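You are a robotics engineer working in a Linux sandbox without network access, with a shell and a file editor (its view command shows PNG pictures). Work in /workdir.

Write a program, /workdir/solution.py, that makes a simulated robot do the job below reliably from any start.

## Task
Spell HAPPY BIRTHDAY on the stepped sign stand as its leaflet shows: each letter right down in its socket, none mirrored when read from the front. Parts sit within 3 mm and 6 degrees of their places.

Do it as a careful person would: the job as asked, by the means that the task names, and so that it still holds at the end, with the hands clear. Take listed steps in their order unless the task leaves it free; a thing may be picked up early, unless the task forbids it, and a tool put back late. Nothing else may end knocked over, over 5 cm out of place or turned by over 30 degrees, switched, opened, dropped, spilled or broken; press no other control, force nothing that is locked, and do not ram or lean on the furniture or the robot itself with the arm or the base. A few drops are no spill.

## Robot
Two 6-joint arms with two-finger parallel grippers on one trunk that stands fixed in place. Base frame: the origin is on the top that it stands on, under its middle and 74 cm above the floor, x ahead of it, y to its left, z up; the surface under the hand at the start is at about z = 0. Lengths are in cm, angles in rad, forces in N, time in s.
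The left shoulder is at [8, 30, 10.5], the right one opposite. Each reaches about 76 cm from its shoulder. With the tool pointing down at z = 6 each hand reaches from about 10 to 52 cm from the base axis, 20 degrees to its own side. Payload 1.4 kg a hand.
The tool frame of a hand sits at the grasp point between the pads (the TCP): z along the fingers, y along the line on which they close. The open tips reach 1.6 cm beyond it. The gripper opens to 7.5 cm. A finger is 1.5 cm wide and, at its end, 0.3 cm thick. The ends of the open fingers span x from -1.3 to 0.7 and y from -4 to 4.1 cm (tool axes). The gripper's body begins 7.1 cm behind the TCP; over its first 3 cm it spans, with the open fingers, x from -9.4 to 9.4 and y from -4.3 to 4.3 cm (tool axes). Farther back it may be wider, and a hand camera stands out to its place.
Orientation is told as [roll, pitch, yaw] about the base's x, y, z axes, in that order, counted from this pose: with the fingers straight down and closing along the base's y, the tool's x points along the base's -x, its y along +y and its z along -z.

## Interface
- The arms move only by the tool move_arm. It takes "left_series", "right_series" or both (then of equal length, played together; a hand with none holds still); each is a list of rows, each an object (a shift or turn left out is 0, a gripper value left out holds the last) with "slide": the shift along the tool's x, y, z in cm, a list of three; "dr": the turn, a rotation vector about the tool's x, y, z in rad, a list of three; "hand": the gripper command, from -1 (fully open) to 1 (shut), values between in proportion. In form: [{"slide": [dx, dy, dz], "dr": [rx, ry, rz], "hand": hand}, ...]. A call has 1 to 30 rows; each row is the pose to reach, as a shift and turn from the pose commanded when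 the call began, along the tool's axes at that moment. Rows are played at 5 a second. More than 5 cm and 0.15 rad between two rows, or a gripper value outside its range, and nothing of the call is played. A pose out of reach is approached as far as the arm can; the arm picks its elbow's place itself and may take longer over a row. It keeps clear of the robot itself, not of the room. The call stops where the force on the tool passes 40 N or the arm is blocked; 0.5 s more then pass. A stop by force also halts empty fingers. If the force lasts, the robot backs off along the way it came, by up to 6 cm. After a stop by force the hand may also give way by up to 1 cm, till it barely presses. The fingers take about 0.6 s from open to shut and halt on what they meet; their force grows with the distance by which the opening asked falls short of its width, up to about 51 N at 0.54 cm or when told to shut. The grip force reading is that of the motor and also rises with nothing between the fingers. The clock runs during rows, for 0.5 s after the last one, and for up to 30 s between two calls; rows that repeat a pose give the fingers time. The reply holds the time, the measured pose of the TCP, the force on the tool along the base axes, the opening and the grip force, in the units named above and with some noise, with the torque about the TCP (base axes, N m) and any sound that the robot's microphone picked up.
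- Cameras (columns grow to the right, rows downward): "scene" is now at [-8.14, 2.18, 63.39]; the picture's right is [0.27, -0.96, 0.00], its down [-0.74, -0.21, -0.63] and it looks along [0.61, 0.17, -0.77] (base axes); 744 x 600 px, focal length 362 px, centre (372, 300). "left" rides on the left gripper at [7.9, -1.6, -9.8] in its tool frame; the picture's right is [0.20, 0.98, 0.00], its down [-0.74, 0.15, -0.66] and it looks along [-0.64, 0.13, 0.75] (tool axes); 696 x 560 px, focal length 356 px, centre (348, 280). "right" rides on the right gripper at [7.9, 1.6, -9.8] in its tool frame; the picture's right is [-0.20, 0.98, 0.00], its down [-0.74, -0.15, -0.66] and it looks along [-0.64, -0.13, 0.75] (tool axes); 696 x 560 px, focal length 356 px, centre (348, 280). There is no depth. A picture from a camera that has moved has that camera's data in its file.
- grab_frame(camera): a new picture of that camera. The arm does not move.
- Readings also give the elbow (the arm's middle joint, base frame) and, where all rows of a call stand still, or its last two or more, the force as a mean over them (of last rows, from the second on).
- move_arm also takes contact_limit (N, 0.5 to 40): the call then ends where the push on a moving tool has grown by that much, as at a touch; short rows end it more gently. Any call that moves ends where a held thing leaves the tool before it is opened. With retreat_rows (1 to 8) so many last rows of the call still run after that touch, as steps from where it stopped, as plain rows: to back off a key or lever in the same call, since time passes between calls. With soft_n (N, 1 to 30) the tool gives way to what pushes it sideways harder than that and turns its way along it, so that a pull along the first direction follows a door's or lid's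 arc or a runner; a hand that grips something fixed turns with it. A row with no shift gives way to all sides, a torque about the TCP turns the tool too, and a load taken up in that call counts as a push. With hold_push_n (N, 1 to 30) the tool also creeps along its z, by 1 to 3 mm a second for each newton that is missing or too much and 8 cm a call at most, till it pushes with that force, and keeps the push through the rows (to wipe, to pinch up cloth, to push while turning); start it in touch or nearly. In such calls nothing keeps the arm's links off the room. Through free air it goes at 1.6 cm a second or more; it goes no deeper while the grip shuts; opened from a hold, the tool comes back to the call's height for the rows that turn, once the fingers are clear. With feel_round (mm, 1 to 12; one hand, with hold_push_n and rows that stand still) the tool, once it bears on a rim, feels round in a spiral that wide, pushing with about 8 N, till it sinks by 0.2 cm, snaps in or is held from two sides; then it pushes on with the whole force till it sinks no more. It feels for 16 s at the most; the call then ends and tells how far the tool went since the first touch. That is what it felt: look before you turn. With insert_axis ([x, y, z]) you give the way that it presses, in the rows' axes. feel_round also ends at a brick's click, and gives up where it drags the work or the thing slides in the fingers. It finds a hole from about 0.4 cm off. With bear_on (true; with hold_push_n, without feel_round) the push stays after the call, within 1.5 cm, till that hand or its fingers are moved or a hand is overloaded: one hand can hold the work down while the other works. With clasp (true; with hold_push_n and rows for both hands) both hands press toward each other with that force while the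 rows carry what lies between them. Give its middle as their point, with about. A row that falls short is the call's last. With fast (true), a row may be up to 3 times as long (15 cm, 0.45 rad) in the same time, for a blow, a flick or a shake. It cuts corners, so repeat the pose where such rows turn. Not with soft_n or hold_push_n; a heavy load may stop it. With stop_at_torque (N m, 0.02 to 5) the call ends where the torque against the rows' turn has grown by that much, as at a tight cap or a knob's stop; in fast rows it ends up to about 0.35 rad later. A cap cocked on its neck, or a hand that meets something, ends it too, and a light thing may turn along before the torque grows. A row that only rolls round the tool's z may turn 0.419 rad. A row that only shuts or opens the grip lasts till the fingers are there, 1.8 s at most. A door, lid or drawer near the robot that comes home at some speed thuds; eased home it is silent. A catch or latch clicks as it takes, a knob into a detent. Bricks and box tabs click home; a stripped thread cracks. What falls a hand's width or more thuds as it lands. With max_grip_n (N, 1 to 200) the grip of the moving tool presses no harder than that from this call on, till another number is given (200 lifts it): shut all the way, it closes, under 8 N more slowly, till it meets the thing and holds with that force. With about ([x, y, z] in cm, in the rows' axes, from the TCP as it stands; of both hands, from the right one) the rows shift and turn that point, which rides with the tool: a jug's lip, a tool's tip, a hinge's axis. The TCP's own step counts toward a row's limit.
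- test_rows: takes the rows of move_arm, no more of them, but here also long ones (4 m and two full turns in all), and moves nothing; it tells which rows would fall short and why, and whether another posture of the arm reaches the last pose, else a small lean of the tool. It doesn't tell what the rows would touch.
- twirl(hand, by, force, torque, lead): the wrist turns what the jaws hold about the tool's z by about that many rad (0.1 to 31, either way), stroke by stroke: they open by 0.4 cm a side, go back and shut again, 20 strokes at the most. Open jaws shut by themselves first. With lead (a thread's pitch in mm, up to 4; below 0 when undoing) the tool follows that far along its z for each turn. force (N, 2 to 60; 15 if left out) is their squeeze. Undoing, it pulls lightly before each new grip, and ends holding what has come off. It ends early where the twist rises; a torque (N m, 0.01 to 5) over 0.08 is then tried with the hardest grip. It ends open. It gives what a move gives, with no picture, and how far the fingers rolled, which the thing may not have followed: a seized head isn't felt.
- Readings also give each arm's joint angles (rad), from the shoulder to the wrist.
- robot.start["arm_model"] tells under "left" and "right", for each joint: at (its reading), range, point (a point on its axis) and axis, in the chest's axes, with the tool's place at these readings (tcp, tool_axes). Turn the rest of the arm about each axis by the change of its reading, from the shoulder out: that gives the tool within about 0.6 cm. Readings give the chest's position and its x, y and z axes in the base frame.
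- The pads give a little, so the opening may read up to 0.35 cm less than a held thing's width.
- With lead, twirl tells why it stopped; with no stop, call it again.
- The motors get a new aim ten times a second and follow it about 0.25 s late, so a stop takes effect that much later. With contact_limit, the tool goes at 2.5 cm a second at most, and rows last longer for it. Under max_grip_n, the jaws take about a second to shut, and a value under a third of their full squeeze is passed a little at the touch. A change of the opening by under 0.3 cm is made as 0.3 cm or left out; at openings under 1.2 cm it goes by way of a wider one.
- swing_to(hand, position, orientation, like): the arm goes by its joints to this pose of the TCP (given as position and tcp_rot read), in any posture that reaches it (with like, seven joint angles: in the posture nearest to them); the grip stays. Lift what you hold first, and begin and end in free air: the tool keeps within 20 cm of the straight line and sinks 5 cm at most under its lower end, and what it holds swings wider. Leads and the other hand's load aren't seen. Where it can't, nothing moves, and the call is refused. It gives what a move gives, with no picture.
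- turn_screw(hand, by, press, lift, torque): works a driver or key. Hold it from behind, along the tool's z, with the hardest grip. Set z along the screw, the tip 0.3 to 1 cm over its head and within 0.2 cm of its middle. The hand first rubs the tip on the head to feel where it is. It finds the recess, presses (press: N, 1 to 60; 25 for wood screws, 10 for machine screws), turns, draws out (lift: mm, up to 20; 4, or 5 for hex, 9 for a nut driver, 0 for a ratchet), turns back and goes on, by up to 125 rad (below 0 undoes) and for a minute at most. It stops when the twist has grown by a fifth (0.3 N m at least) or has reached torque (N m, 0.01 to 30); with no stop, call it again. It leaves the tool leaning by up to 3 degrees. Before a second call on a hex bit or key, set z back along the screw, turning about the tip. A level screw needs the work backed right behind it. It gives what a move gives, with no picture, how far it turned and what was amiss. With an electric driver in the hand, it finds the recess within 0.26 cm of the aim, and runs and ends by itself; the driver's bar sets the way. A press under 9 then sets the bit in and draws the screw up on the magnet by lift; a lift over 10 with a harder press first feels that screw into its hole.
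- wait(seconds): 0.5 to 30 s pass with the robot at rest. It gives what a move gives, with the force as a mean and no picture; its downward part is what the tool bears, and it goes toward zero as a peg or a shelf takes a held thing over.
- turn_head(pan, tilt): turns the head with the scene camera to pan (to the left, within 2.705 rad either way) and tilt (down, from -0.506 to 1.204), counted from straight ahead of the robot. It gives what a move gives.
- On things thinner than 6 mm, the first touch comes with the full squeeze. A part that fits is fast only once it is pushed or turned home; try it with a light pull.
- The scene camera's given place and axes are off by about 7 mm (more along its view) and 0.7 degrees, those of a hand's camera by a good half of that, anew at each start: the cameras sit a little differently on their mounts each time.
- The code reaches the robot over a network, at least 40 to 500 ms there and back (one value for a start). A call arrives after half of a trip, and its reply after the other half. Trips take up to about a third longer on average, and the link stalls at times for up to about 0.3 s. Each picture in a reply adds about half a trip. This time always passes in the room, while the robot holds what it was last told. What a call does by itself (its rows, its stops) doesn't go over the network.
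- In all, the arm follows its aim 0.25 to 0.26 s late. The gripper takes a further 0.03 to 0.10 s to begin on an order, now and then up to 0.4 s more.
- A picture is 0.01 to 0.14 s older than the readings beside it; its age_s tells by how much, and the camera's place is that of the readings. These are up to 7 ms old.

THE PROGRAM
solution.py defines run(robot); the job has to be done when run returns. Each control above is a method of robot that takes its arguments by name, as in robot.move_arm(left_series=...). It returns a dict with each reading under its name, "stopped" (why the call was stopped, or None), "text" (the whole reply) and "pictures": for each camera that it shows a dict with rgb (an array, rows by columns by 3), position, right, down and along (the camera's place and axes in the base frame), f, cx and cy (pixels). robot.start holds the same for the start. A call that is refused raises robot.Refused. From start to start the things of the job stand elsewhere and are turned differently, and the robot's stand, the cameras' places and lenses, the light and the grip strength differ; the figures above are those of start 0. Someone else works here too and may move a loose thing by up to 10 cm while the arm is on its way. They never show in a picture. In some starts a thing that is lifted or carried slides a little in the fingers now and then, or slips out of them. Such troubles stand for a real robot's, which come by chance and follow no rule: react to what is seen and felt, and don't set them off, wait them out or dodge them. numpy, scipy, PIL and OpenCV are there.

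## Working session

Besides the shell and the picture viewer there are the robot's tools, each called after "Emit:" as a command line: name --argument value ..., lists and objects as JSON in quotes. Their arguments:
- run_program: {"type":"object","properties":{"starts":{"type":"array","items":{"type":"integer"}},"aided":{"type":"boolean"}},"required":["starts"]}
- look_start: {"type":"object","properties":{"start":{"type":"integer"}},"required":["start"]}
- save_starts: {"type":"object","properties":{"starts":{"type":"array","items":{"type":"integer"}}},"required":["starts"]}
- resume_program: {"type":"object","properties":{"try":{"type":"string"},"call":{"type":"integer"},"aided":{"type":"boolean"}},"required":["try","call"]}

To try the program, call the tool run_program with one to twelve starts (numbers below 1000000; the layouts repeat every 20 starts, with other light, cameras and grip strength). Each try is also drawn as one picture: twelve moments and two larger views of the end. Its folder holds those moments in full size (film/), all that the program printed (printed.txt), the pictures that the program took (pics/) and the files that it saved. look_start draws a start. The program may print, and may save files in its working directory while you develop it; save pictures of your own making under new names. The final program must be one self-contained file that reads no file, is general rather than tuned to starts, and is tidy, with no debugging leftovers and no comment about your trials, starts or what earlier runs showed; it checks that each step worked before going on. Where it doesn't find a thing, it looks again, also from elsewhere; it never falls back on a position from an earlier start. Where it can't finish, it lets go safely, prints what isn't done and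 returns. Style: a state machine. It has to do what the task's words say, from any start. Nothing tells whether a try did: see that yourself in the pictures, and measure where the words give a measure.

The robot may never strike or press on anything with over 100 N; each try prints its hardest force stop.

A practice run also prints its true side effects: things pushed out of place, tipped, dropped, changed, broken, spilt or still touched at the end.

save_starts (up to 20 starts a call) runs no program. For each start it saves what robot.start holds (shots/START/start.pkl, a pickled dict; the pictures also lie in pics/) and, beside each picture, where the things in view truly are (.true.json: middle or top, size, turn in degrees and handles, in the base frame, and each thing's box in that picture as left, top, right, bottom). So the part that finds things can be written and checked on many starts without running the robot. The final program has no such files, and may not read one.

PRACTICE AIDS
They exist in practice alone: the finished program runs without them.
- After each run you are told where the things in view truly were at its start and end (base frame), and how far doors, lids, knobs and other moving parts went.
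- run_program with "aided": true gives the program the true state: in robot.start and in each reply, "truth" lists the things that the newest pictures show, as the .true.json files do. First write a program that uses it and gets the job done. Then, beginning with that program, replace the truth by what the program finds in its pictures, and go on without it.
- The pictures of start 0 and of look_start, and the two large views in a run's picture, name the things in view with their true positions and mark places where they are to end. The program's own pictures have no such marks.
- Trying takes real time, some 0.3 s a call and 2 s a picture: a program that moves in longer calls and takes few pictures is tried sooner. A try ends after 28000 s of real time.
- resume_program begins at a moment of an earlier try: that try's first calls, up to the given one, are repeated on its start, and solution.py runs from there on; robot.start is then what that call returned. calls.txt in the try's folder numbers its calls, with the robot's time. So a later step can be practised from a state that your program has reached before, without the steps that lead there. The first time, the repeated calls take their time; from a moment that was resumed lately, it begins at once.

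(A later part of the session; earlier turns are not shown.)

```bash
cd /workdir; cat src/s8_job.py
```

```text
# ---------------------------------------------------------------- the job

SUNK = 0.25         # a letter that stands less high than this over its seat is in its socket
PRESS = 1.0         # how far below the seat the soft arm is sent, to press a letter home
# Places round the aim, along and across the pads, at which a letter is pressed down until it sinks.
PROBES = ((0, 0), (-0.2, 0), (0.2, 0), (0, 0.2), (0, -0.2), (-0.3, 0.2), (0.3, -0.2), (-0.3, -0.2), (0.3, 0.2))
GRIP_HEIGHT = 3.4   # of the TCP over the sole of a letter that is held by its faces
PATIENCE = 30       # errands and setbacks allowed for each letter
# Places round the stand, in its frame, at which the hands look for letters.
SEARCH_SPOTS = ((-28, -12), (-30, 4), (-14, -22), (28, -12), (30, 6), (0, -16), (14, -22), (-38, -20), (-40, -4),
                (40, -8), (0, 0), (-14, 8), (14, 8), (0, -30), (30, -26), (-28, -30), (-34, 16), (34, 18))


class Moved(Exception):
    """The stand is not where it was."""


class Job:
    """The state machine. Each state is a method that returns the next state, or None at the end."""

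    def __init__(self, robot):
        self.robot = robot
        self.arms = [Arm(robot, side) for side in SIDES]
        self.room = Room(self.arms)
        self.head_grey = table_colour([robot.start['pictures']['scene']], np.s_[250:500:4, 150:600:4])
        self.head_error = np.eye(4)
        self.hints = []             # kind and place of what may be a letter
        self.search_due = True
        self.errand = None
        self.held = None            # the grip, as measured, while a letter is in the hand
        self.misses = {arm: [np.zeros(2)] for arm in self.arms}     # where letters sank, from where they were aimed
        self.calibrated = False
        self.stand_is_sure = False  # the head has seen it in the open since the last letter was let go
        self.patience, self.record = PATIENCE, 0

    def run(self):
        state = self.prepare
        while state:
            try:
                state = state()
            except Halted as trouble:
                note('halted in', state.__name__, trouble)
                self.setback()
                state = self.recover
            except Moved:
                note('moved in', state.__name__)
                state = self.locate
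            if self.patience <= 0 and state:
                state = self.give_up

    # ------------------------------------------------------------ moving and looking

    def setback(self):
        self.patience -= 2
        if self.errand:
            self.room.failures[self.errand.arm, self.errand.grip] += 1

    def holds(self, arm):
        return self.held is not None and self.errand.arm is arm

    def travel(self, arm, posture, opening=None):
        """Bring an arm to a posture through free air, with the other one out of the way."""
        self.check_stand()
        self.park(*(other for other in self.arms if other is not arm))
        self.follow(arm, posture, opening)

    def park(self, *arms):
        for arm in arms:
            if abs(arm.posture - PARKED).max() > 0.1:
                self.follow(arm, PARKED)

    def follow(self, arm, posture, opening=None):
        if not arm.in_step:
            arm.get_in_step()
        for via in self.room.route(arm, posture, max(opening or 0, arm.opening), self.held.hold if self.holds(arm) else None):
            arm.sweep(via, opening)

    def look_from_head(self):
        picture = self.robot.grab_frame(camera='scene')['pictures']['scene']
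        pose = from_axes([picture['right'], picture['down'], picture['along']], picture['position'])
        return View(picture, self.head_grey, pose @ self.head_error, [body for arm in self.arms for body in arm.bodies()])

    def check_stand(self):
        """Make sure from the head, as far as the arms let it see, that the stand has not been moved."""
        room, view = self.room, self.look_from_head()
        kept = fit_pose(STAND, room.stand.pose, [view], [0.1, 0.1, 0.1, 0.003, 0.003, 0.005], (3, 3), room.bodies(but=room.stand))
        note('  head', kept.sought, kept.share, gap(kept.pose, room.stand.pose)[0])
        if kept.share < 0.7:
            found = find_stand(view, room.seated, room.stand.pose)
            note('  head found', found and (found.hits, kept.hits, gap(found.pose, room.stand.pose)))
            if found and found.hits > 1.1 * kept.hits and not is_near(found.pose, room.stand.pose, 0.5, 0.03):
                raise Moved

    def look_at(self, target, distances, rate, **options):
        """Take a picture of a point from the place that is rated lowest; None if there is no such place."""
        choices = []
        for arm in self.arms:
            for posture in self.room.viewpoints(arm, target, distances, **options):
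                eye = arm.camera(posture)[:3, 3]
                if all(body.cast(eye, target[None])[0] > 1 - 3 / np.linalg.norm(target - eye) for body in self.room.bodies()):
                    choices.append((0.15 * np.linalg.norm(posture - arm.posture) + rate(unit(eye - target)), arm, posture))
        for _, arm, posture in sorted(choices, key=lambda choice: choice[0])[:3]:
            try:
                self.travel(arm, posture, FULL_OPENING)
            except Halted:
                continue
            return arm.look()
        return None

    def look_at_hold(self, lifted=True):
        """Take a picture with the hand that holds a letter, and measure how it holds it."""
        arm, letter = self.errand.arm, self.errand.letter
        if arm.opening < 0.6 * self.held.width:
            raise Halted('the letter has left the fingers')
        view = arm.look()
        hold = find_hold(view, letter, arm.tool(), self.held.hold, self.room.bodies(), lifted)
        self.held = replace(self.held, hold=hold)
        letter.pose = arm.tool() @ inverse(hold)
        view.screens.append(letter)
        return view

    def stand_in(self, view, number):
        """The pose of the stand by a picture from close above one of its sockets."""
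        room = self.room
        fit = fit_pose(STAND, room.stand.pose, [view], [0.3, 0.3, 0.3, 0.004, 0.004, 0.01], (8, 6, 4, 4),
                       room.bodies(but=room.stand), pivot=np.eye(4) if number is None else SEATS[number][1])
        note('  stand', fit.sought, fit.share, gap(fit.pose, room.stand.pose)[0])
        if fit.sought > 120 and fit.share < (0.3 if number is None else 0.45) and not self.stand_is_sure:
            raise Moved
        return fit.pose

    def observe(self, view):
        """Bring the list of loose letters up to date with a picture. Returns those that it shows."""
        room, shown, doubted = self.room, [], []
        for letter in list(room.loose):
            others = room.bodies(but=letter)
            if in_sight(view, letter, others):
                again = find_again(view, letter, others)
                if again.quality > FAIR:
                    letter.update(again)
                    shown.append(letter)
                elif again.quality > POOR or again.range > 85:
                    doubted.append(letter)
                else:
                    note('gone', letter.kind, letter.middle, again.quality, again.range)
                    room.loose.remove(letter)
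                    self.search_due = True
        known = [body for body in room.bodies() + view.screens if isinstance(body, Letter) and body not in doubted]
        for kind, pixels in colour_patches(view, known, [room.stand, room.leaflet]):
            others = [body for body in room.bodies() if body not in doubted]
            letter = match_letter(view, kind, pixels, others, [np.eye(4)])
            stands = letter.quality > GOOD and room.stand.distance(place(letter.pose, LETTER_BALLS[:, :3])).min() > -0.3
            if stands and letter.quality < 0.95 and letter.range < 45:
                stands = letter.quality > match_letter(view, kind, pixels, others, RESTS[kind][1:]).quality - 0.03
            if stands:
                note('new', kind, letter.middle, letter.upright, letter.quality, letter.range)
                room.loose.append(letter)
                shown.append(letter)
            else:
                self.hints.append((kind, letter.middle))
        for pair in itertools.combinations(room.loose, 2):
            if np.linalg.norm(pair[0].middle - pair[1].middle) < 2:
                double = min(pair, key=lambda letter: (letter in shown, letter.quality))
                room.loose = [letter for letter in room.loose if letter is not double]
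        return [letter for letter in shown if letter in room.loose]

    def look_at_seat(self, view, number):
        """The letter that was put in a seat as a picture shows it, and whether it is right down and reads right."""
        room = self.room
        letter = room.seated[number]
        seat, others = self.stand_in(view, number) @ inverse(room.stand.pose) @ letter.pose, room.bodies(but=letter)
        tries = [judge(view, letter.kind, shift(rise * Z) @ seat @ turn(yaw * Z), others, (0.08, 0.08, 0.4, 0.03, 0.03, 0.03))
                 for rise, yaw in ((0, 0), (0.7, 0), (0, math.pi * (letter.kind in ONE_WAY)))]
        seen = max(tries, key=lambda each: each.quality)
        error = twist_between(seat, seen.pose)
        note('  seat', number, letter.kind, [round(float(t.quality), 2) for t in tries], error)
        return seen, seen.quality > FAIR and error[2] < SUNK and np.linalg.norm(error[3:]) < 0.1

    def face_seats(self, numbers):
        """Look at seats from the front; a letter that is not as it should be counts as loose again."""
        room, unseen = self.room, list(numbers)
        while unseen:
            view = self.look_at(room.seated[unseen[0]].middle, (22, 26, 30), lambda way: 3 * way @ room.stand.pose[:3, 1], slants=(0.7, 0.9, 1.1))
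            if view is None:
                raise Halted('the sign cannot be seen from the front')
            shown = [number for number in unseen if in_sight(view, room.seated[number], room.bodies(room.seated[number]), 0.8)
                     and np.linalg.norm(room.seated[number].middle - room.seated[unseen[0]].middle) < 11]
            for number in shown or unseen[:1]:
                unseen.remove(number)
                seen, right = self.look_at_seat(view, number)
                if not right:
                    del room.seated[number]
                    self.hints.append((seen.kind, seen.middle))
                    if seen.quality > FAIR:
                        seen.lead = 2 * SURE
                        room.loose.append(seen)

    def next_seat(self):
        return next((number for number in range(len(SEATS)) if number not in self.room.seated), None)

    # ------------------------------------------------------------ states

    def prepare(self):
        """Draw both arms back, and find the stand and its leaflet from the head."""
        for arm in self.arms:
            arm.get_in_step()
            arm.sweep(np.append(arm.posture[0], PARKED[1:]), FULL_OPENING)
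            arm.sweep(PARKED)
        return self.locate

    def locate(self):
        """Find the stand from the head. The letters in it are taken to have gone along."""
        room = self.room
        self.patience -= 2
        last = room.stand.pose if self.calibrated else None
        fit = last is not None and find_stand(self.look_from_head(), room.seated, last)
        if fit:
            room.set_stand(fit.pose)
        self.free_hand()
        self.park(*self.arms)
        view = self.look_from_head()
        fit = find_stand(view, room.seated, last)
        if fit is None:
            raise Halted('the stand is not in sight')
        note('locate', fit.hits, fit.share, twist_between(room.stand.pose, fit.pose))
        room.set_stand(fit.pose)
        self.true_head(view, fit)
        if not self.calibrated:
            room.leaflet.pose = find_leaflet([view], room.stand.pose)
            return self.calibrate
        self.stand_is_sure = True
        return self.carry if self.held else self.choose

    def true_head(self, view, fit):
        """Correct the pose of the head's camera so that it sees the stand where it is known to be."""
        pose = self.room.stand.pose @ inverse(fit.pose) @ view.pose
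        self.head_error, view.pose = self.head_error @ inverse(view.pose) @ pose, pose

    def calibrate(self):
        """Look at the stand with each hand from many sides, to learn where the hands truly are."""
        room, shots = self.room, []
        for arm in self.arms:
            postures = np.vstack([room.viewpoints(arm, place(room.stand.pose, np.array([aside, 0, 4])), (26, 34), 5)
                                  for aside in (-5, 5)])
            chosen = [postures[np.linalg.norm(postures - np.median(postures, axis=0), axis=1).argmin()]]
            while len(chosen) < 8:
                chosen.append(postures[np.linalg.norm(postures[:, None] - chosen, axis=2).min(1).argmax()])
            while chosen:
                posture = chosen.pop(int(np.linalg.norm(chosen - arm.posture, axis=1).argmin()))
                try:
                    self.travel(arm, posture)
                except Halted:
                    continue
                shots.append((arm, *arm.shoot()))
            arm.grey = table_colour([picture for each, picture, _ in shots if each is arm])
        self.park(*self.arms)
        self.check_stand()
        for search in (True, False):
            sightings = []
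            for arm, picture, posture in shots:
                view = arm.make_view(picture, posture)
                fit = sight_stand(view, room.stand.pose, search=search)
                if fit:
                    sightings.append(Sighting(arm, posture, view, fit))
            stand, misfits = calibrate(sightings, room.stand.pose)
            if misfits.max() > 3:
                sightings = [each for each, misfit in zip(sightings, misfits) if misfit <= 3]
                stand, misfits = calibrate(sightings, stand)
            room.set_stand(stand)
        note('calibration', len(shots), len(sightings), misfits.max())
        head = self.look_from_head()
        self.true_head(head, find_stand(head))
        room.leaflet.pose = find_leaflet([head], room.stand.pose)
        for arm, picture, posture in shots:
            self.observe(arm.make_view(picture, posture))
        self.calibrated = True
        return self.search

    def search(self):
        """Look for the letters that are not accounted for: from the head, at likely places, then all round."""
        room, tried = self.room, []
        if room.missing():
            self.park(*self.arms)
            self.observe(self.look_from_head())
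        spots = [place(room.stand.pose, np.array([x, y, 2.5])) for x, y in SEARCH_SPOTS]
        while room.missing() and spots:
            self.hints = [(kind, point) for kind, point in self.hints if kind in room.missing()
                          and sum(np.linalg.norm(point - other) < 5 for other in tried) < 3]
            point, distances = (self.hints.pop()[1], (22, 28)) if self.hints else (spots.pop(0), (34,))
            side = unit(room.random.normal(size=3) * [1, 1, 0])
            view = self.look_at(point, distances, lambda way: -0.3 * way @ side)
            tried.append(point)
            if view:
                self.observe(view)
        note('search', room.missing(), len(room.loose), len(tried))
        self.hints, self.search_due = [], False
        return self.choose

    def choose(self):
        """Plan for the next letter in the leaflet's order."""
        room, number = self.room, self.next_seat()
        self.errand = None
        self.patience -= 1
        if number is None:
            return self.review
        if number > self.record:
            self.patience, self.record = PATIENCE, number
            room.failures.clear()
        letters = [letter for letter in room.loose if letter.kind == SEATS[number][0]]
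        if self.search_due or not letters:
            self.patience -= 0 if self.search_due else 10
            return self.search
        errands = [errand for errand in (room.plan(letter, number) for letter in letters) if errand]
        if not errands:
            raise Halted('no way to bring the letter to its seat')
        self.errand = min(errands, key=lambda errand: errand.cost)
        letter = self.errand.letter
        note('errand', number, letter.kind, self.errand.arm.side, (FACE_GRIPS + FOOT_GRIPS).index(self.errand.grip), self.errand.seat, self.errand.cost, letter.lead)
        return self.inspect if letter.kind in ONE_WAY and letter.lead < SURE else self.pick

    def inspect(self):
        """Look a letter in the face, to tell its front from its back."""
        letter = self.errand.letter
        view = self.look_at(letter.middle, (20, 26), lambda way: -2 * abs(way @ letter.pose[:3, 1]))
        if view:
            self.observe(view)
        letter.lead += SURE / 2
        return self.choose

    def pick(self):
        """Take the letter, if it still is where it was seen."""
        room, errand = self.room, self.errand
        arm, letter, grip = errand.arm, errand.letter, errand.grip
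        planned = letter.pose
        self.travel(arm, arm.aim(arm.way_up(planned @ grip.hold)[-1]), grip.wide)
        view = arm.look()
        self.stand_in(view, None)
        if letter not in self.observe(view):
            note('pick: not shown')
            room.loose = [other for other in room.loose if other is not letter]
            self.hints.append((letter.kind, letter.middle))
            self.search_due = True
            return self.choose
        station = room.station(arm, letter.pose, grip, grip.wide, letter, least=-0.05)
        if not station or not is_near(planned, letter.pose, 1.5, 0.2):
            note('pick: changed', bool(station), gap(planned, letter.pose))
            return self.choose
        arm.glide(*station.way[:3:-1], step=1.3)
        arm.settle(station.way[3], 0.25)
        arm.glide(*station.way[2:0:-1], step=1.3)
        arm.settle(station.way[0], 0.15)
        arm.set_opening(0, 5)
        room.loose.remove(letter)
        if not 0.6 * grip.width < arm.opening < grip.width + 0.4:
            raise Halted('the fingers missed the letter')
        along_pads = twist_between(grip.hold, inverse(letter.pose) @ arm.tool()) * [1, 0, 1, 0, 1, 0]
        self.held = replace(grip, hold=grip.hold @ from_twist(along_pads))
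        self.look_at_hold(lifted=False)
        arm.rise()
        return self.carry

    def carry(self):
        """Bring the letter to the gate above its place, and see that the place is as expected."""
        room, errand = self.room, self.errand
        arm, least = errand.arm, -0.5 if errand.seat is None else -0.1
        for _ in range(3):
            station = room.station(arm, room.stand.pose @ errand.target, self.held, self.held.wide, least=least)
            if not station:
                break
            if not is_near(arm.tool(), station.gate, 1.5, 0.15):
                self.travel(arm, arm.aim(station.gate))
            view = self.look_at_hold()
            self.stand_in(view, errand.seat)
            self.observe(view)
            station = room.station(arm, room.stand.pose @ errand.target, self.held, self.held.wide, least=least)
            if station and is_near(arm.tool(), station.gate, 1.5, 0.15):
                arm.glide(*station.way[:1:-1], step=1.3)
                arm.settle(station.way[1], 0.2)
                return self.set_down if errand.seat is None else self.insert
        return self.divert

    def divert(self):
        """Find a spot on the table for a letter that cannot go where it was meant to."""
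        self.setback()
        errand = self.room.relay(self.errand.letter, [(self.errand.arm, self.held, 0)], [np.eye(4)], least=-0.4)
        note('divert', bool(errand))
        if errand is None:
            raise Halted('no spot for the letter')
        self.errand = errand
        return self.carry

    def insert(self):
        """Line the letter up with its socket by sight and press it home; where it lands on the rim, try beside."""
        errand = self.errand
        arm, misses = errand.arm, self.misses[errand.arm]

        def over(rise):
            tool = arm.ease(shift(aim + rise * Z) @ seat @ self.held.hold, max(0.08, 0.06 * rise), about=GRIP_HEIGHT)
            if tool is None:
                raise Halted('the seat is out of reach')
            return tool

        def reached():
            return (arm.tool() @ inverse(self.held.hold) - seat)[:3, 3]

        sunk = SUNK
        for probe in PROBES:
            seat = self.stand_in(self.look_at_hold(), errand.seat) @ errand.target
            axes = level_frame(seat @ self.held.hold)[:3, :2]
            aim = axes @ (np.median(misses[-5:], axis=0) + probe)
            arm.come_down(over(SOCKET[2] + 1.1), over(SOCKET[2] + 0.3))
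            before = reached()
            arm.glide(over(-PRESS), step=0.08)
            first = reached()
            if 0.1 < reached()[2] < SOCKET[2]:
                arm.rock(over(-1.5 * PRESS), GRIP_HEIGHT)
            note('  push', probe, aim @ axes, before @ axes, before[2], first @ axes, first[2], reached() @ axes, reached()[2], arm.force)
            if reached()[2] < sunk:
                misses.append(reached() @ axes)
                return self.let_go
            sunk = max(sunk, reached()[2] - 0.6)
            arm.glide(over(SOCKET[2] + 0.6), step=0.7)
        note('  FAILED')
        arm.rise()
        self.setback()
        return self.carry if self.room.failures[arm, errand.grip] < 2 else self.divert

    def set_down(self):
        """Lower the letter until it stands on the table."""
        arm = self.errand.arm
        self.look_at_hold()
        tool = self.room.stand.pose @ self.errand.target @ self.held.hold
        arm.glide(shift(-0.45 * Z) @ tool, step=0.25)
        return self.let_go

    def let_go(self):
        """Open the fingers, draw them off upward, and see how the letter stands."""
        room, errand = self.room, self.errand
        arm, letter = errand.arm, errand.letter
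        arm.relax()
        arm.set_opening(self.held.wide, 4)
        self.held = None
        letter.pose, letter.range = room.stand.pose @ errand.target, 20.0
        if errand.seat is None:
            room.loose.append(letter)
        else:
            room.seated[errand.seat] = letter
        arm.rise()
        view = arm.look()
        self.observe(view)
        if errand.seat is not None and not self.look_at_seat(view, errand.seat)[1]:
            self.face_seats([errand.seat])
        self.stand_is_sure = False
        return self.choose

    def free_hand(self):
        """Bring a hand that is down among the things up into free air."""
        if self.errand:
            arm = self.errand.arm
            if self.room.clearance(arm, arm.posture, arm.opening, self.held and self.held.hold, floor=LETTER_HEIGHT)[0] < 0.3:
                if not self.held:
                    arm.set_opening(max(arm.opening, self.errand.grip.wide))
                arm.rise()

    def recover(self):
        """After a move that failed: get the hand free, and see whether it still holds its letter."""
        room, errand = self.room, self.errand
        if errand:
            arm = errand.arm
            if self.held and arm.opening < 0.6 * self.held.width:
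                self.held = None
            if not self.held and errand.letter not in room.bodies():
                self.hints.append((errand.letter.kind, arm.tool()[:3, 3] * [1, 1, 0] + 1.5 * Z))
                self.search_due = True
        self.free_hand()
        return self.carry if self.held else self.choose

    def review(self):
        """Read the sign from the front: each letter down in its socket, and the right way round."""
        room = self.room
        self.face_seats(sorted(room.seated, key=lambda number: abs(abs(SEATS[number][1][0, 3]) - 7)))
        return self.finish if self.next_seat() is None else self.choose

    def finish(self):
        self.park(*self.arms)
        print('HAPPY BIRTHDAY stands on the sign.')
        return None

    def give_up(self):
        print('not done')
        return None


def note(*words):
    pass
```

```bash
cd /workdir; cat src/s7_planning.py
```

```text
# ---------------------------------------------------------------- planning

# The strips beside the work and behind it, in the stand's frame, are left to whatever else is kept there.
OUTSKIRTS = Shape([box([43, 9, 0], [90, 40, 28]), box([-90, 9, 0], [-46, 40, 28])])
LETTER_HEIGHT = HIGH + STROKE
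LETTER_BALLS = np.array([(x, y, z, 0) for x in (-1.6, 0, 1.6) for y in (-1, 0, 1) for z in (0, 1)]
                        + [(x, 0, z, 0.7) for x in (-0.8, 0.8) for z in (1.7, 3, 4.4)])
SIGHT_LINE = turn(0.4 * X)      # from a hand's camera to the middle of the picture above the fingers
PARKED = np.array([-1.0, -0.35, 0.95, 1.35, math.pi / 2, 0.0])
DETOUR = 2.0                    # cost of setting a letter down and taking it anew


@dataclass(eq=False)
class Grip:
    """A way of holding a letter."""
    hold: np.ndarray        # pose of the tool in the letter's frame
    width: float            # of the letter between the pads
    cost: float
    skew: np.ndarray = field(default_factory=lambda: np.eye(4))     # how the closing fingers turn the letter

    @property
    def wide(self):
        """Opening with which the fingers come down round the letter, and let it go."""
        return round(self.width + 1.5 + 2.5 * gap(np.eye(4), self.skew)[1], 1)


def make_grips(by_faces, heights, leans, pad, cost, back=0.0):
    """Grips on the faces of the glyph or on the ends of the foot, from either side.

    The point pad (tool x, z) lies at those heights on the letter's axis, or by back short of it.
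    The leans, in degrees, lower the camera's side.
    """
    grips = []
    for height, half, lean in itertools.product(heights, (0, math.pi), np.radians(leans)):
        hold = (turn((half + (0 if by_faces else math.pi / 2)) * Z) @ shift([-back * math.sin(lean), 0, height])
                @ turn(-lean * Y) @ DOWN @ shift([-pad[0], 0, -pad[1]]))
        if not by_faces and abs(lean) < 0.7:
            tips = place(hold, np.array([(x, 0, z) for x, z in (FINGER_FRONT[0], FINGER_BACK[0])]))
            hold = shift((0.25 - tips[:, 2].min()) * Z) @ hold
        grips.append(Grip(hold, 2 * (HALF_THICK if by_faces else FOOT[0]), cost + 0.3 * (height > 3.5) + min(2.5 * (lean - 0.2) ** 2, 1)))
    return grips


FACE_GRIPS = make_grips(True, (3.4, 3.9), (-20, -10, 0, 10, 20, 28, 36), (-0.3, 0), 0)
FOOT_GRIPS = make_grips(False, (0.6,), (-28, -14, 0, 14, 26, 36), (0, 1.2), 1)
# For letters that have fallen over, or stand where the hand can only get at them aslant.
ODD_GRIPS = (make_grips(True, (2.6, 3.9), (-90, -70, -58, -48, -40, -30, 44, 52, 60, 70, 90), (-0.3, 0.7), 1)
             + make_grips(False, (0.8,), (-140, -110, -95, -80, -66, -58, -51, 51, 58, 66, 80, 95, 110, 140), (-0.3, 1.2), 1, 0.35)
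             + [replace(grip, cost=grip.cost + 1.5, skew=turn_about(3.9 * Z, skew))
                for grip in make_grips(True, (3.9,), (-36, -18, 0, 18, 36, 50), (-0.3, 0), 0)
                for skew in itertools.product((-0.25, 0, 0.25), [0], (-0.35, 0, 0.35)) if any(skew)])
# Tilts about an edge of the foot from which a letter that is let go drops back upright.
TILTS = [np.eye(4)] + [turn_about(way * edge, way * tilt) for way in (-1, 1)
                       for edge, tilt in ((-FOOT[1] * Y, 0.26 * X), (FOOT[0] * X, 0.2 * Y), (FOOT[0] * X, 0.4 * Y))]


@dataclass
class Station:
    """Poses of the tool from a letter, or its place, up to the gate in free air."""
    way: list
    cost: float

    @property
    def gate(self):
        return self.way[-1]


@dataclass
class Errand:
    """One letter taken by one arm to a seat, or to a spot on the table if seat is None."""
    letter: Letter
    arm: Arm
    grip: Grip
    target: np.ndarray      # pose of the letter in the stand's frame
    seat: int
    cost: float
    tilt: np.ndarray = field(default_factory=lambda: np.eye(4))     # with which it is let go


def cheapest(errands):
    return min((errand for errand in errands if errand), key=lambda errand: errand.cost, default=None)


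class Room:
    """What is known to stand on the table, and where the arms can go among it."""

    def __init__(self, arms):
        self.arms = arms
        self.stand = Body(STAND, np.eye(4))
        self.leaflet = Body(LEAFLET, np.eye(4))
        self.loose = []         # letters that are not in their sockets and not in a hand
        self.seated = {}        # the others, by the number of their seat
        self.failures = Counter()   # by arm and grip, since the last success
        self.random = np.random.default_rng(0)

    def set_stand(self, pose):
        pose = on_table(*pose[:2, 3], heading(pose))
        for letter in self.seated.values():
            letter.pose = pose @ inverse(self.stand.pose) @ letter.pose
        self.stand.pose = pose

    def seat(self, number):
        return self.stand.pose @ SEATS[number][1]

    def bodies(self, but=None):
        return [body for body in (self.stand, self.leaflet, *self.seated.values(), *self.loose) if body is not but]

    def missing(self):
        kinds = [kind for number, (kind, _) in enumerate(SEATS) if number not in self.seated]
        for letter in self.loose:
            if letter.kind in kinds:
                kinds.remove(letter.kind)
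        return kinds

    def clearance(self, arm, postures, opening, hold=None, but=None, floor=0.0):
        """Free space round the arm, and round a letter held in that way, for each posture."""
        tools, points = arm.frames(np.reshape(postures, (-1, 6)))
        balls = hand_balls(arm.side, round(opening, 1))
        if hold is not None:
            balls = np.vstack([balls, np.column_stack([place(inverse(hold), LETTER_BALLS[:, :3]), LETTER_BALLS[:, 3]])])
        links, link_radii = link_balls(points)
        hand = np.einsum('nij,kj->nki', tools[:, :3, :3], balls[:, :3]) + tools[:, None, :3, 3]
        centres, radii = np.concatenate([hand, links], 1), np.concatenate([balls[:, 3], link_radii])
        free = centres[..., 2] - radii
        free[:, :len(balls)] -= floor
        obstacles = [(Body(OUTSKIRTS, self.stand.pose), 0)]
        obstacles += [(body, 1.2 if body is self.leaflet else 0.007 * getattr(body, 'range', 0)) for body in self.bodies(but)]
        for body, doubt in obstacles:
            near = np.linalg.norm(centres - body.middle, axis=2) - radii < body.shape.radius + 6
            if near.any():
                free[near] = np.minimum(free[near], body.distance(centres[near]) - radii[near.nonzero()[1]] - doubt)
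        own = self_clearance(hand, balls[:, 3], points)
        least = np.minimum(free.min(1), np.maximum(0.4 * own, own - 1.0))
        for other in self.arms:
            if other is not arm:
                tool, joints = other.frames(other.posture if floor else PARKED)
                theirs = np.vstack([link_balls(joints)[0], place(tool, np.array([[0, 0, -2], [-7, 0, -8], [7, 0, -10], [-4, 0, -12]]))])
                apart = cdist(centres.reshape(-1, 3), theirs) - np.minimum(5.5 + 0.5 * np.arange(len(theirs)), 8)
                least = np.minimum(least, (apart.min(1).reshape(free.shape) - radii).min(1))
        return least

    def station(self, arm, pose, grip, but=None, least=0.08):
        """The way between free air and a letter at that pose, held by that grip; None if there is none."""
        way = arm.way_up(pose @ grip.hold)
        if len(way) < 4:
            return None
        postures = np.array([arm.aim(tool) for tool in way])
        if abs(np.diff(postures, axis=0)).max() > 0.5:
            return None
        tight = min(self.clearance(arm, postures[:-1], width, but=but).min() for width in (grip.width, grip.wide))
        if tight < least or self.clearance(arm, postures[-1], grip.wide, grip.hold, but)[0] < least + 0.4:
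            return None
        faults = (2 * (0.7 - tight), 3 * (0.25 - leeway(postures[0])), 5 * (BEND + 0.6 - postures[1, 2]),
                  gap(way[0], way[-1])[1], 10 * gap(pose @ grip.hold, way[1])[1], len(RISES) - len(way), self.failures[arm, grip])
        return Station(way, np.maximum(faults, 0).sum())

    def pickups(self, letter, grips, but):
        """Each arm and grip by which a letter can be taken where it is, cheapest first."""
        stations = [(arm, grip, self.station(arm, letter.pose @ grip.skew, grip, but))
                    for arm, grip in itertools.product(self.arms, grips)]
        return sorted(((arm, grip, grip.cost + station.cost) for arm, grip, station in stations if station),
                      key=lambda each: each[2])

    def deliveries(self, letter, number):
        """Each way of putting a letter into a seat, wherever it comes from."""
        errands = []
        for arm, grip, target in itertools.product(self.arms, FACE_GRIPS, likenesses(letter.kind, SEATS[number][1])):
            station = self.station(arm, self.stand.pose @ target, grip, letter)
            if station:
                hidden = number - 1 in self.seated and SEATS[number - 1][1][2, 3] == target[2, 3] and (target @ grip.hold)[0, 0] < 0
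                errands.append(Errand(letter, arm, grip, target, number, grip.cost + 1.5 * station.cost + 0.4 * hidden))
        return sorted(errands, key=lambda errand: errand.cost)

    def spots(self, letter, count=600):
        """Poses on free parts of the table, in the stand's frame, at which a letter could be left."""
        others = np.array([other.middle[:2] for other in self.loose if other is not letter] + [[6, 30], [6, -30], [0, 0]])
        spacing = np.append(np.full(len(others) - 3, 7.0), [16, 16, 15])
        for x, y, yaw in self.random.uniform([-34, -25, 0], [34, 4, 2 * math.pi], (count, 3)):
            point = place(self.stand.pose, np.array([x, y, 0]))
            if (y < -11 or abs(x) > 23) and (np.linalg.norm(others - point[:2], axis=1) > spacing).all():
                yield on_table(x, y, yaw)

    def relay(self, letter, pickups, lying=False, onward=None, least=0.08):
        """An errand to a spot on the table; onward tells the cost of going on from a pose, or None if it can't."""
        rests = [(rest, TILTS[0]) for rest in RESTS[letter.kind][1:5]] if lying else [(np.eye(4), tilt) for tilt in TILTS]
        ways = []
        for (arm, grip, cost), (rest, tilt) in itertools.product(pickups, rests):
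            balls = hand_balls(arm.side, grip.wide)
            above = (place(rest @ tilt @ grip.hold, balls[:, :3])[:, 2] - balls[:, 3]).min()
            if above > min(least, 0.08):
                ways.append((cost + 4 * gap(TILTS[0], tilt)[1] + 2 * max(0.7 - above, 0), arm, grip, rest, tilt))
        ways.sort(key=lambda way: way[0])
        errands = []
        for spot in self.spots(letter):
            for cost, arm, grip, rest, tilt in ways[:12]:
                station = self.station(arm, self.stand.pose @ spot @ rest @ tilt, grip, letter, least)
                if station:
                    further = onward(self.stand.pose @ spot @ rest) if onward else 0.0
                    if further is not None:
                        errands.append(Errand(letter, arm, grip, spot @ rest, None, DETOUR + cost + station.cost + further, tilt))
                    break
            if len(errands) == 8:
                break
        return cheapest(errands)

    def plan(self, letter, number):
        """The first errand on a letter's way to its seat, or None."""
        def cost_to_seat(pose):
            stations = ((errand, self.station(errand.arm, pose, errand.grip, letter, least=0.6)) for errand in deliveries[:16])
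            return next((errand.cost + station.cost for errand, station in stations if station), None)

        def cost_to_raise(pose):
            steep = [grip for grip in ODD_GRIPS if 0.5 < -grip.hold[2, 2] < 0.7 and grip.wide < grip.width + 1.6]
            return next((cost for _, _, cost in self.pickups(replace(letter, pose=pose), steep, letter)), None)

        deliveries = self.deliveries(letter, number)
        if not deliveries:
            return None
        pickups = self.pickups(letter, FACE_GRIPS + FOOT_GRIPS, letter)
        direct = cheapest(replace(errand, cost=errand.cost + cost - grip.cost) for errand in deliveries
                          for arm, grip, cost in pickups if errand.arm is arm and errand.grip is grip)
        if direct and direct.cost < deliveries[0].cost + DETOUR:
            return direct
        if not pickups or pickups[0][2] > 2:
            pickups += self.pickups(letter, ODD_GRIPS, letter)
        best = cheapest([direct, self.relay(letter, pickups, onward=cost_to_seat)])
        if best is None and letter.upright:
            best = self.relay(letter, pickups)
        return best or self.relay(letter, pickups, lying=True, onward=cost_to_raise)

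    def make_room(self, point, but=None):
        """An errand that takes the nearest letter that can be taken away from a point, or None."""
        near = [(np.linalg.norm(letter.middle - point), letter) for letter in self.loose if letter is not but]
        for distance, letter in sorted(near, key=lambda pair: pair[0]):
            if distance < 14:
                pickups = self.pickups(letter, FACE_GRIPS + FOOT_GRIPS + ODD_GRIPS, letter)
                errand = self.relay(letter, pickups, not letter.upright,
                                    lambda pose: 0.0 if np.linalg.norm(pose[:3, 3] - point) > 16 else None)
                if errand:
                    return errand
        return None

    def route(self, arm, goal, opening, hold=None):
        """Postures to sweep through, on a way to the goal that keeps clear of everything and above the letters."""
        start = arm.command
        ends = arm.frames(np.array([start, goal]))[0][:, :3, 3]
        room = self.clearance(arm, [start, goal], opening, hold, floor=LETTER_HEIGHT)

        def is_free(way, wanted):
            for first, second in zip(way, way[1:]):
                postures = np.linspace(first, second, int(abs(second - first).max() / 0.035) + 3)
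                away = np.linalg.norm(arm.frames(postures)[0][:, None, :3, 3] - ends, axis=2)
                needed = np.minimum(wanted, (room - 0.1 + 0.15 * np.maximum(away - 1, 0)).min(1))
                if (self.clearance(arm, postures, opening, hold, floor=LETTER_HEIGHT) < needed).any():
                    return False
            return True

        lifts = [np.array([0, -back, fold, 0, 0, 0]) for back, fold in ((0.12, 0), (0.25, 0), (0.4, 0.15), (0.7, 0.3))]
        detours = [[]] + [[(start + goal) / 2 + 1.3 * lift] for lift in lifts[:2]]
        detours += [[start + first, goal + second] for first, second in itertools.product(lifts, repeat=2)]
        for _ in range(120):
            parts = np.sort(self.random.random(2))
            detours.append([start + part * (goal - start) + self.random.normal([0, -0.35, 0, 0, 0, 0], 0.3) for part in parts])
        for wanted in (2.0, 1.0):
            for detour in detours:
                detour = [np.clip(via, LOWEST + 0.1, HIGHEST - 0.1) for via in detour]
                if is_free([start, *detour, goal], wanted):
                    return [*detour, goal]
        raise Halted('no free way')

    def viewpoints(self, arm, target, distances, least=3.0, slants=(0.3, 0.6, 0.9)):
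        """Postures, with that much free space round the arm, in which its camera looks at the target."""
        postures, back = [], inverse(arm.mount @ SIGHT_LINE)
        for bearing, slant, roll in itertools.product(np.arange(12) * math.pi / 6, slants, np.arange(8) * math.pi / 4):
            sight = shift(target) @ turn(bearing * Z) @ turn((math.pi - slant) * X) @ turn(roll * Z)
            postures += [arm.aim(sight @ shift(-distance * Z) @ back, 0.12) for distance in distances]
        postures = np.array([posture for posture in postures if posture is not None]).reshape(-1, 6)
        if len(postures):
            postures = postures[arm.frames(postures)[0][:, 2, 3] > 6 + least]
        return postures[self.clearance(arm, postures, FULL_OPENING) > least] if len(postures) else postures
```

```bash
cd /workdir; cat src/s1_geometry.py src/s2_shapes.py
```

```text
"""Spell HAPPY BIRTHDAY on the stepped sign stand.

Lengths are in cm and angles in rad. A pose is a 4 x 4 matrix. The frame of the
stand and of a letter has x in the reading direction, y to the rear and z up.
"""
import functools
import itertools
import math
from collections import Counter
from dataclasses import dataclass, field, replace

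import cv2
import numpy as np
from scipy.optimize import least_squares
from scipy.spatial import ConvexHull
from scipy.spatial.distance import cdist
from scipy.spatial.transform import Rotation

# ---------------------------------------------------------------- geometry

X, Y, Z = np.eye(3)
DOWN = np.diag([-1.0, 1.0, -1.0, 1.0])


def shift(offset):
    """Pose that only translates."""
    result = np.eye(4)
    result[:3, 3] = offset
    return result


def turn(vector):
    """Pose that only rotates, by a rotation vector."""
    result = np.eye(4)
    result[:3, :3] = cv2.Rodrigues(np.asarray(vector, float))[0]
    return result


def turn_about(point, vector):
    return shift(point) @ turn(vector) @ shift(-np.asarray(point))


def from_twist(twist):
    return shift(twist[:3]) @ turn(twist[3:])


def inverse(pose):
    result = np.eye(4)
    result[:3, :3] = pose[:3, :3].T
    result[:3, 3] = -pose[:3, 3] @ pose[:3, :3]
    return result


def twist_between(start, end):
    """Shift and rotation vector from one pose to another, in the axes of the first."""
    step = inverse(start) @ end
    return np.concatenate([step[:3, 3], Rotation.from_matrix(step[:3, :3]).as_rotvec()])


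def gap(start, end):
    """Distance and angle between two poses."""
    twist = twist_between(start, end)
    return np.linalg.norm(twist[:3]), np.linalg.norm(twist[3:])


def is_near(first, second, length, angle):
    return all(np.less(gap(first, second), (length, angle)))


def from_axes(axes, origin):
    left, _, right = np.linalg.svd(np.transpose(axes))
    result = shift(origin)
    result[:3, :3] = left @ right
    return result


def level_frame(tool):
    """The frame at the TCP with x along the pads, y across them and z up."""
    return from_axes([np.cross(tool[:3, 1], Z), tool[:3, 1], Z], tool[:3, 3])


def on_table(x, y, yaw):
    return shift([x, y, 0]) @ turn(yaw * Z)


def heading(pose):
    return math.atan2(pose[1, 0], pose[0, 0])


def place(pose, points):
    return points @ pose[:3, :3].T + pose[:3, 3]


def unit(vectors):
    return vectors / np.maximum(np.linalg.norm(vectors, axis=-1, keepdims=True), 1e-9)


def dot(first, second):
    return (first * second).sum(-1)


# ---------------------------------------------------------------- shapes of the things

FOOT = np.array([1.6, 1.0, 0.98])       # half length, half depth, height
HALF_THICK, STROKE = 0.638, 0.393       # half thickness of a glyph, radius of its strokes
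LOW, HIGH = 1.18, 4.66                  # heights between which the strokes run
SOCKET = np.array([1.64, 1.04, 0.8])    # half length, half depth, depth
PITCH = 4.0
# Each step of the stand: its word, half length, front, rear, height, middle of the sockets.
STEPS = (('HAPPY', 10.6, 0.8, 5.8, 6.8, 3.3), ('BIRTHDAY', 16.6, -5.8, 0.8, 2.2, -2.5))
BEVEL = 0.04                            # how far inside the outer edges of the stand they appear
LEAFLET_SIZE = (21.0, 19.3, 15.3, 26.5)  # half width, depth, how far back its top lies, height
ONE_WAY = 'PBRD'                        # letters that read wrongly from behind


def bowl(right, bulge, top, bottom):
    """A stroke that leaves the stem, bends round in half an ellipse and comes back."""
    angle = np.linspace(0, math.pi, 9)
    arc = zip(right - bulge * (1 - np.sin(angle)), bottom + (top - bottom) * (1 + np.cos(angle)) / 2)
    return [(STEM[0][0], top), *arc, (STEM[0][0], bottom)]


STEM = [(-0.993, LOW), (-0.993, HIGH)]
STROKES = {
    'H': [STEM, [(0.993, LOW), (0.993, HIGH)], [(-0.99, 2.97), (0.99, 2.97)]],
    'A': [[(-1.07, LOW), (0, HIGH), (1.07, LOW)], [(-0.7, 2.16), (0.7, 2.16)]],
    'P': [STEM, bowl(1.04, 0.91, HIGH, 2.77)],
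    'Y': [[(-1.09, HIGH), (0, 2.86), (1.09, HIGH)], [(0, LOW), (0, 2.86)]],
    'B': [STEM, bowl(0.89, 0.82, HIGH, 3.22), bowl(1.05, 1.3, 3.22, LOW)],
    'I': [[(0, LOW), (0, HIGH)], [(-0.59, HIGH), (0.59, HIGH)], [(-0.59, LOW), (0.59, LOW)]],
    'R': [STEM, bowl(0.99, 0.84, HIGH, 2.86), [(-0.04, 2.86), (1.02, LOW)]],
    'T': [[(0, LOW), (0, HIGH)], [(-1.085, HIGH), (1.085, HIGH)]],
    'D': [STEM, bowl(1.09, 1.65, HIGH, LOW)],
}


class Convex:
    """A convex solid, given by its corners."""

    def __init__(self, corners):
        self.corners = np.array(corners, float)
        self.planes = np.unique(ConvexHull(self.corners).equations.round(6), axis=0)

    def distance(self, points):
        return (points @ self.planes[:, :3].T + self.planes[:, 3]).max(-1)

    def span(self, eye, points):
        """Where the rays from the eye (0) through the points (1) enter and leave."""
        rate = (points - eye) @ self.planes[:, :3].T
        cross = -(self.planes[:, :3] @ eye + self.planes[:, 3]) / np.where(rate == 0, 1e-12, rate)
        return np.where(rate < 0, cross, 0).max(1), np.where(rate >= 0, cross, 1e3).min(1)

    def cast(self, eye, points):
        enter, leave = self.span(eye, points)
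        return np.where(enter < leave, enter, np.inf)


def box(low, high):
    return Convex(list(itertools.product(*zip(low, high))))


class Glyph:
    """The coloured part of a letter: round-ended strokes, drawn out along y."""

    CELL, REACH = 0.025, 4.0

    def __init__(self, strokes):
        self.segments = np.array([pair for stroke in strokes for pair in zip(stroke, stroke[1:])], float)
        self.bounds = box([-1.6, -HALF_THICK, FOOT[2]], [1.6, HALF_THICK, HIGH + STROKE])
        self.corner = np.array([0, 3.0]) - self.REACH
        ticks = np.arange(0, 2 * self.REACH, self.CELL)
        self.grid = self.flat_distance(np.stack(np.meshgrid(ticks, ticks), -1) + self.corner)
        self.outlines = self.trace()
        angle = np.arange(12) * math.pi / 6
        ring = STROKE * np.column_stack([np.cos(angle), np.sin(angle)])
        flat = np.maximum((self.segments[:, :, None] + ring).reshape(len(self.segments), -1, 2), [-9, FOOT[2]])
        self.pieces = np.concatenate([np.insert(flat, 1, y, axis=2) for y in (-HALF_THICK, HALF_THICK)], 1)

    def flat_distance(self, points):
        nearest = np.inf
        for start, end in self.segments:
            along = np.clip((points - start) @ (end - start) / ((end - start) @ (end - start)), 0, 1)
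            nearest = np.minimum(nearest, np.linalg.norm(points - start - along[..., None] * (end - start), axis=-1))
        return np.maximum(nearest - STROKE, FOOT[2] - points[..., 1])

    def trace(self):
        """Closed runs of points on the outline of the face, each with its normals."""
        outlines = []
        for contour in cv2.findContours((self.grid < 0).astype(np.uint8), cv2.RETR_LIST, cv2.CHAIN_APPROX_NONE)[0]:
            points = contour[:, 0] * self.CELL + self.corner
            for _ in range(2):
                distance = self.flat_distance(points)
                normals = unit(np.column_stack([self.flat_distance(points + 1e-4 * axis) - distance for axis in np.eye(2)]))
                points = points - distance[:, None] * normals
            outlines.append((np.insert(points, 1, 0, axis=1), np.insert(normals, 1, 0, axis=1)))
        return outlines

    def look_up(self, points):
        cell = np.clip((points[..., ::2] - self.corner) / self.CELL + 0.5, 0, len(self.grid) - 1).astype(int)
        return self.grid[cell[..., 1], cell[..., 0]]

    def distance(self, points):
        flat, depth = self.look_up(points), abs(points[..., 1]) - HALF_THICK
        solid = np.where((flat > 0) & (depth > 0), np.hypot(flat, depth), np.maximum(flat, depth))
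        return np.maximum(solid, self.bounds.distance(points))

    def cast(self, eye, points):
        enter, leave = self.bounds.span(eye, points)
        marks = enter[:, None] + (leave - enter)[:, None] * np.linspace(0, 1, 24)
        inside = self.look_up(eye + marks[..., None] * (points - eye)[:, None]) < 0
        return np.where(inside & (enter < leave)[:, None], marks, np.inf).min(1)

    def edges(self, eye):
        """Rim of the glyph as seen from the eye: points, tangents and outward directions."""
        found = []
        for points, normals in self.outlines:
            facing = dot(normals, eye - points) > 0
            for y in (-1, 1):
                rim = (facing != (y * eye[1] > HALF_THICK)) & (np.arange(len(points)) % 7 == 0)
                outward = np.where(facing[rim, None], y * Y, normals[rim])
                found.append((points[rim] + y * HALF_THICK * Y, np.cross(normals[rim], Y), outward))
            for index in np.nonzero(facing != np.roll(facing, 1))[0]:
                pair, outward = points[[index - 1, index]], normals[index - 1] + normals[index]
                bulge = pair[np.argmax(pair @ outward)]
                if normals[index - 1] @ normals[index] < 0.9:
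                    bulge = np.array([bulge[0], 0, FOOT[2]]) if bulge[2] < FOOT[2] + 0.1 else None
                if bulge is not None:
                    line = bulge + np.linspace(-0.7, 0.7, 7)[:, None] * HALF_THICK * Y
                    found.append((line, np.tile(Y, (7, 1)), np.tile(outward, (7, 1))))
        points, tangents, outward = map(np.vstack, zip(*found))
        across = unit(np.cross(tangents, eye - points))
        across *= np.sign(dot(across, outward))[:, None]
        free = np.isinf(self.cast(eye, points + 0.04 * across)) & np.isinf(self.cast(eye, points + 0.15 * across))
        return points[free], tangents[free], across[free], np.zeros(free.sum(), bool)


class Wireframe:
    """Straight edges, each between a first face and a second one that lies in more shade."""

    def __init__(self, lines, spacing):
        rows = []
        for start, end, first, second, rim in lines:
            start, end = np.array(start, float), np.array(end, float)
            count = max(2, int(np.linalg.norm(end - start) / spacing[rim]))
            rows += [(start + (end - start) * (i + 1) / (count + 1), unit(end - start), first, second, rim)
                     for i in range(count)]
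        self.points, self.tangents, self.first, self.second, self.crease = map(np.array, zip(*rows))

    def edges(self, eye):
        """Edges seen from the eye: points, tangents, outward directions and which are creases."""
        sight = unit(eye - self.points)
        first, second = dot(self.first, sight), dot(self.second, sight)
        rim = (first * second < 0) & (self.crease != 'hole')
        seen = np.where(self.crease == 'plain', rim, first > 0.1)
        outward = np.where((first > 0)[:, None], self.second, self.first)
        return self.points[seen], self.tangents[seen], outward[seen], ~rim[seen]


def ring_lines(low, high, height, face, crease):
    corners = [(low[0], low[1]), (high[0], low[1]), (high[0], high[1]), (low[0], high[1])]
    sides = [side * (-1 if crease == 'hole' else 1) for side in (-Y, X, Y, -X)]
    return [((*corners[i], height), (*corners[(i + 1) % 4], height), face, sides[i], crease) for i in range(4)]


def box_lines(low, high):
    posts = [((x, y, low[2]), (x, y, high[2]), side * X, end * Y, 'plain')
             for x, side in ((low[0], -1), (high[0], 1)) for y, end in ((low[1], -1), (high[1], 1))]
    return ring_lines(low, high, high[2], Z, 'top') + ring_lines(low, high, low[2], -Z, 'plain') + posts


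@dataclass
class Shape:
    solids: list                                  # for collisions and lines of sight
    rims: dict = field(default_factory=dict)      # edge models by the colour of their surface

    def __post_init__(self):
        corners = np.vstack([getattr(solid, 'bounds', solid).corners for solid in self.solids])
        self.middle = (corners.min(0) + corners.max(0)) / 2
        self.radius = np.linalg.norm(corners - self.middle, axis=1).max()


@dataclass(eq=False)
class Body:
    shape: Shape
    pose: np.ndarray

    @property
    def middle(self):
        return place(self.pose, self.shape.middle)

    def distance(self, points):
        local = place(inverse(self.pose), points)
        return np.min([solid.distance(local) for solid in self.shape.solids], axis=0)

    def cast(self, eye, points):
        back = inverse(self.pose)
        return np.min([solid.cast(place(back, eye), place(back, points)) for solid in self.shape.solids], axis=0)


def make_letters():
    low, high = -FOOT * [1, 1, 0], FOOT
    foot, frame = box(low, high), Wireframe(box_lines(low + 0.18 * Z, high), {'top': 0.18, 'plain': 0.18})
    glyphs = {kind: Glyph(strokes) for kind, strokes in STROKES.items()}
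    return {kind: Shape([glyph, foot], {kind: glyph, 'pale': frame}) for kind, glyph in glyphs.items()}


def make_stand():
    """The shape of the stand, and the kind and seated pose of each letter in the leaflet's order."""
    solids, lines, seats = [], [], []
    for word, half, front, rear, height, row in STEPS:
        solids.append(box([-half, front, 0], [half, rear, height]))
        outline = box_lines([BEVEL - half, front + BEVEL, 0.1], [half - BEVEL, rear - BEVEL, height])
        lines += [line for line in outline if word == 'HAPPY' or min(line[0][1], line[1][1]) < 0]
        for index, kind in enumerate(word):
            middle = np.array([(index - (len(word) - 1) / 2) * PITCH, row])
            lines += ring_lines(middle - SOCKET[:2] - BEVEL / 2, middle + SOCKET[:2] + BEVEL / 2, height, Z, 'hole')
            seats.append((kind, shift([*middle, height - SOCKET[2]])))
    return Shape(solids, {'wood': Wireframe(lines, {'hole': 0.3, 'top': 0.8, 'plain': 1.0})}), seats


def make_leaflet():
    """The folded card behind the stand, from the middle of its lower front edge."""
    half, depth, ridge, height = LEAFLET_SIZE
    corners = [(x, y, z) for x in (-half, half) for y, z in ((0, 0), (depth, 0), (ridge, height))]
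    return Shape([Convex(corners)])


def resting_poses(shape):
    """Poses in which a letter rests on the table: upright, on its front, its back, either side, or its head."""
    glyph, foot = shape.solids
    planes = ConvexHull(np.vstack([glyph.pieces.reshape(-1, 3), foot.corners])).equations
    poses = [np.eye(4)]
    for side in (-Y, Y, -X, X, Z):
        near = planes[planes[:, :3] @ side > 0.85]
        plane = near[np.argmax(near[:, :3] @ [0, 0, 2.0] + near[:, 3])]
        pose = shift(-plane[3] * Z)
        pose[:3, :3] = Rotation.align_vectors([-Z], [plane[:3]])[0].as_matrix()
        poses.append(pose)
    return poses


LETTERS = make_letters()
RESTS = {kind: resting_poses(shape) for kind, shape in LETTERS.items()}
STAND, SEATS = make_stand()
LEAFLET = make_leaflet()
```

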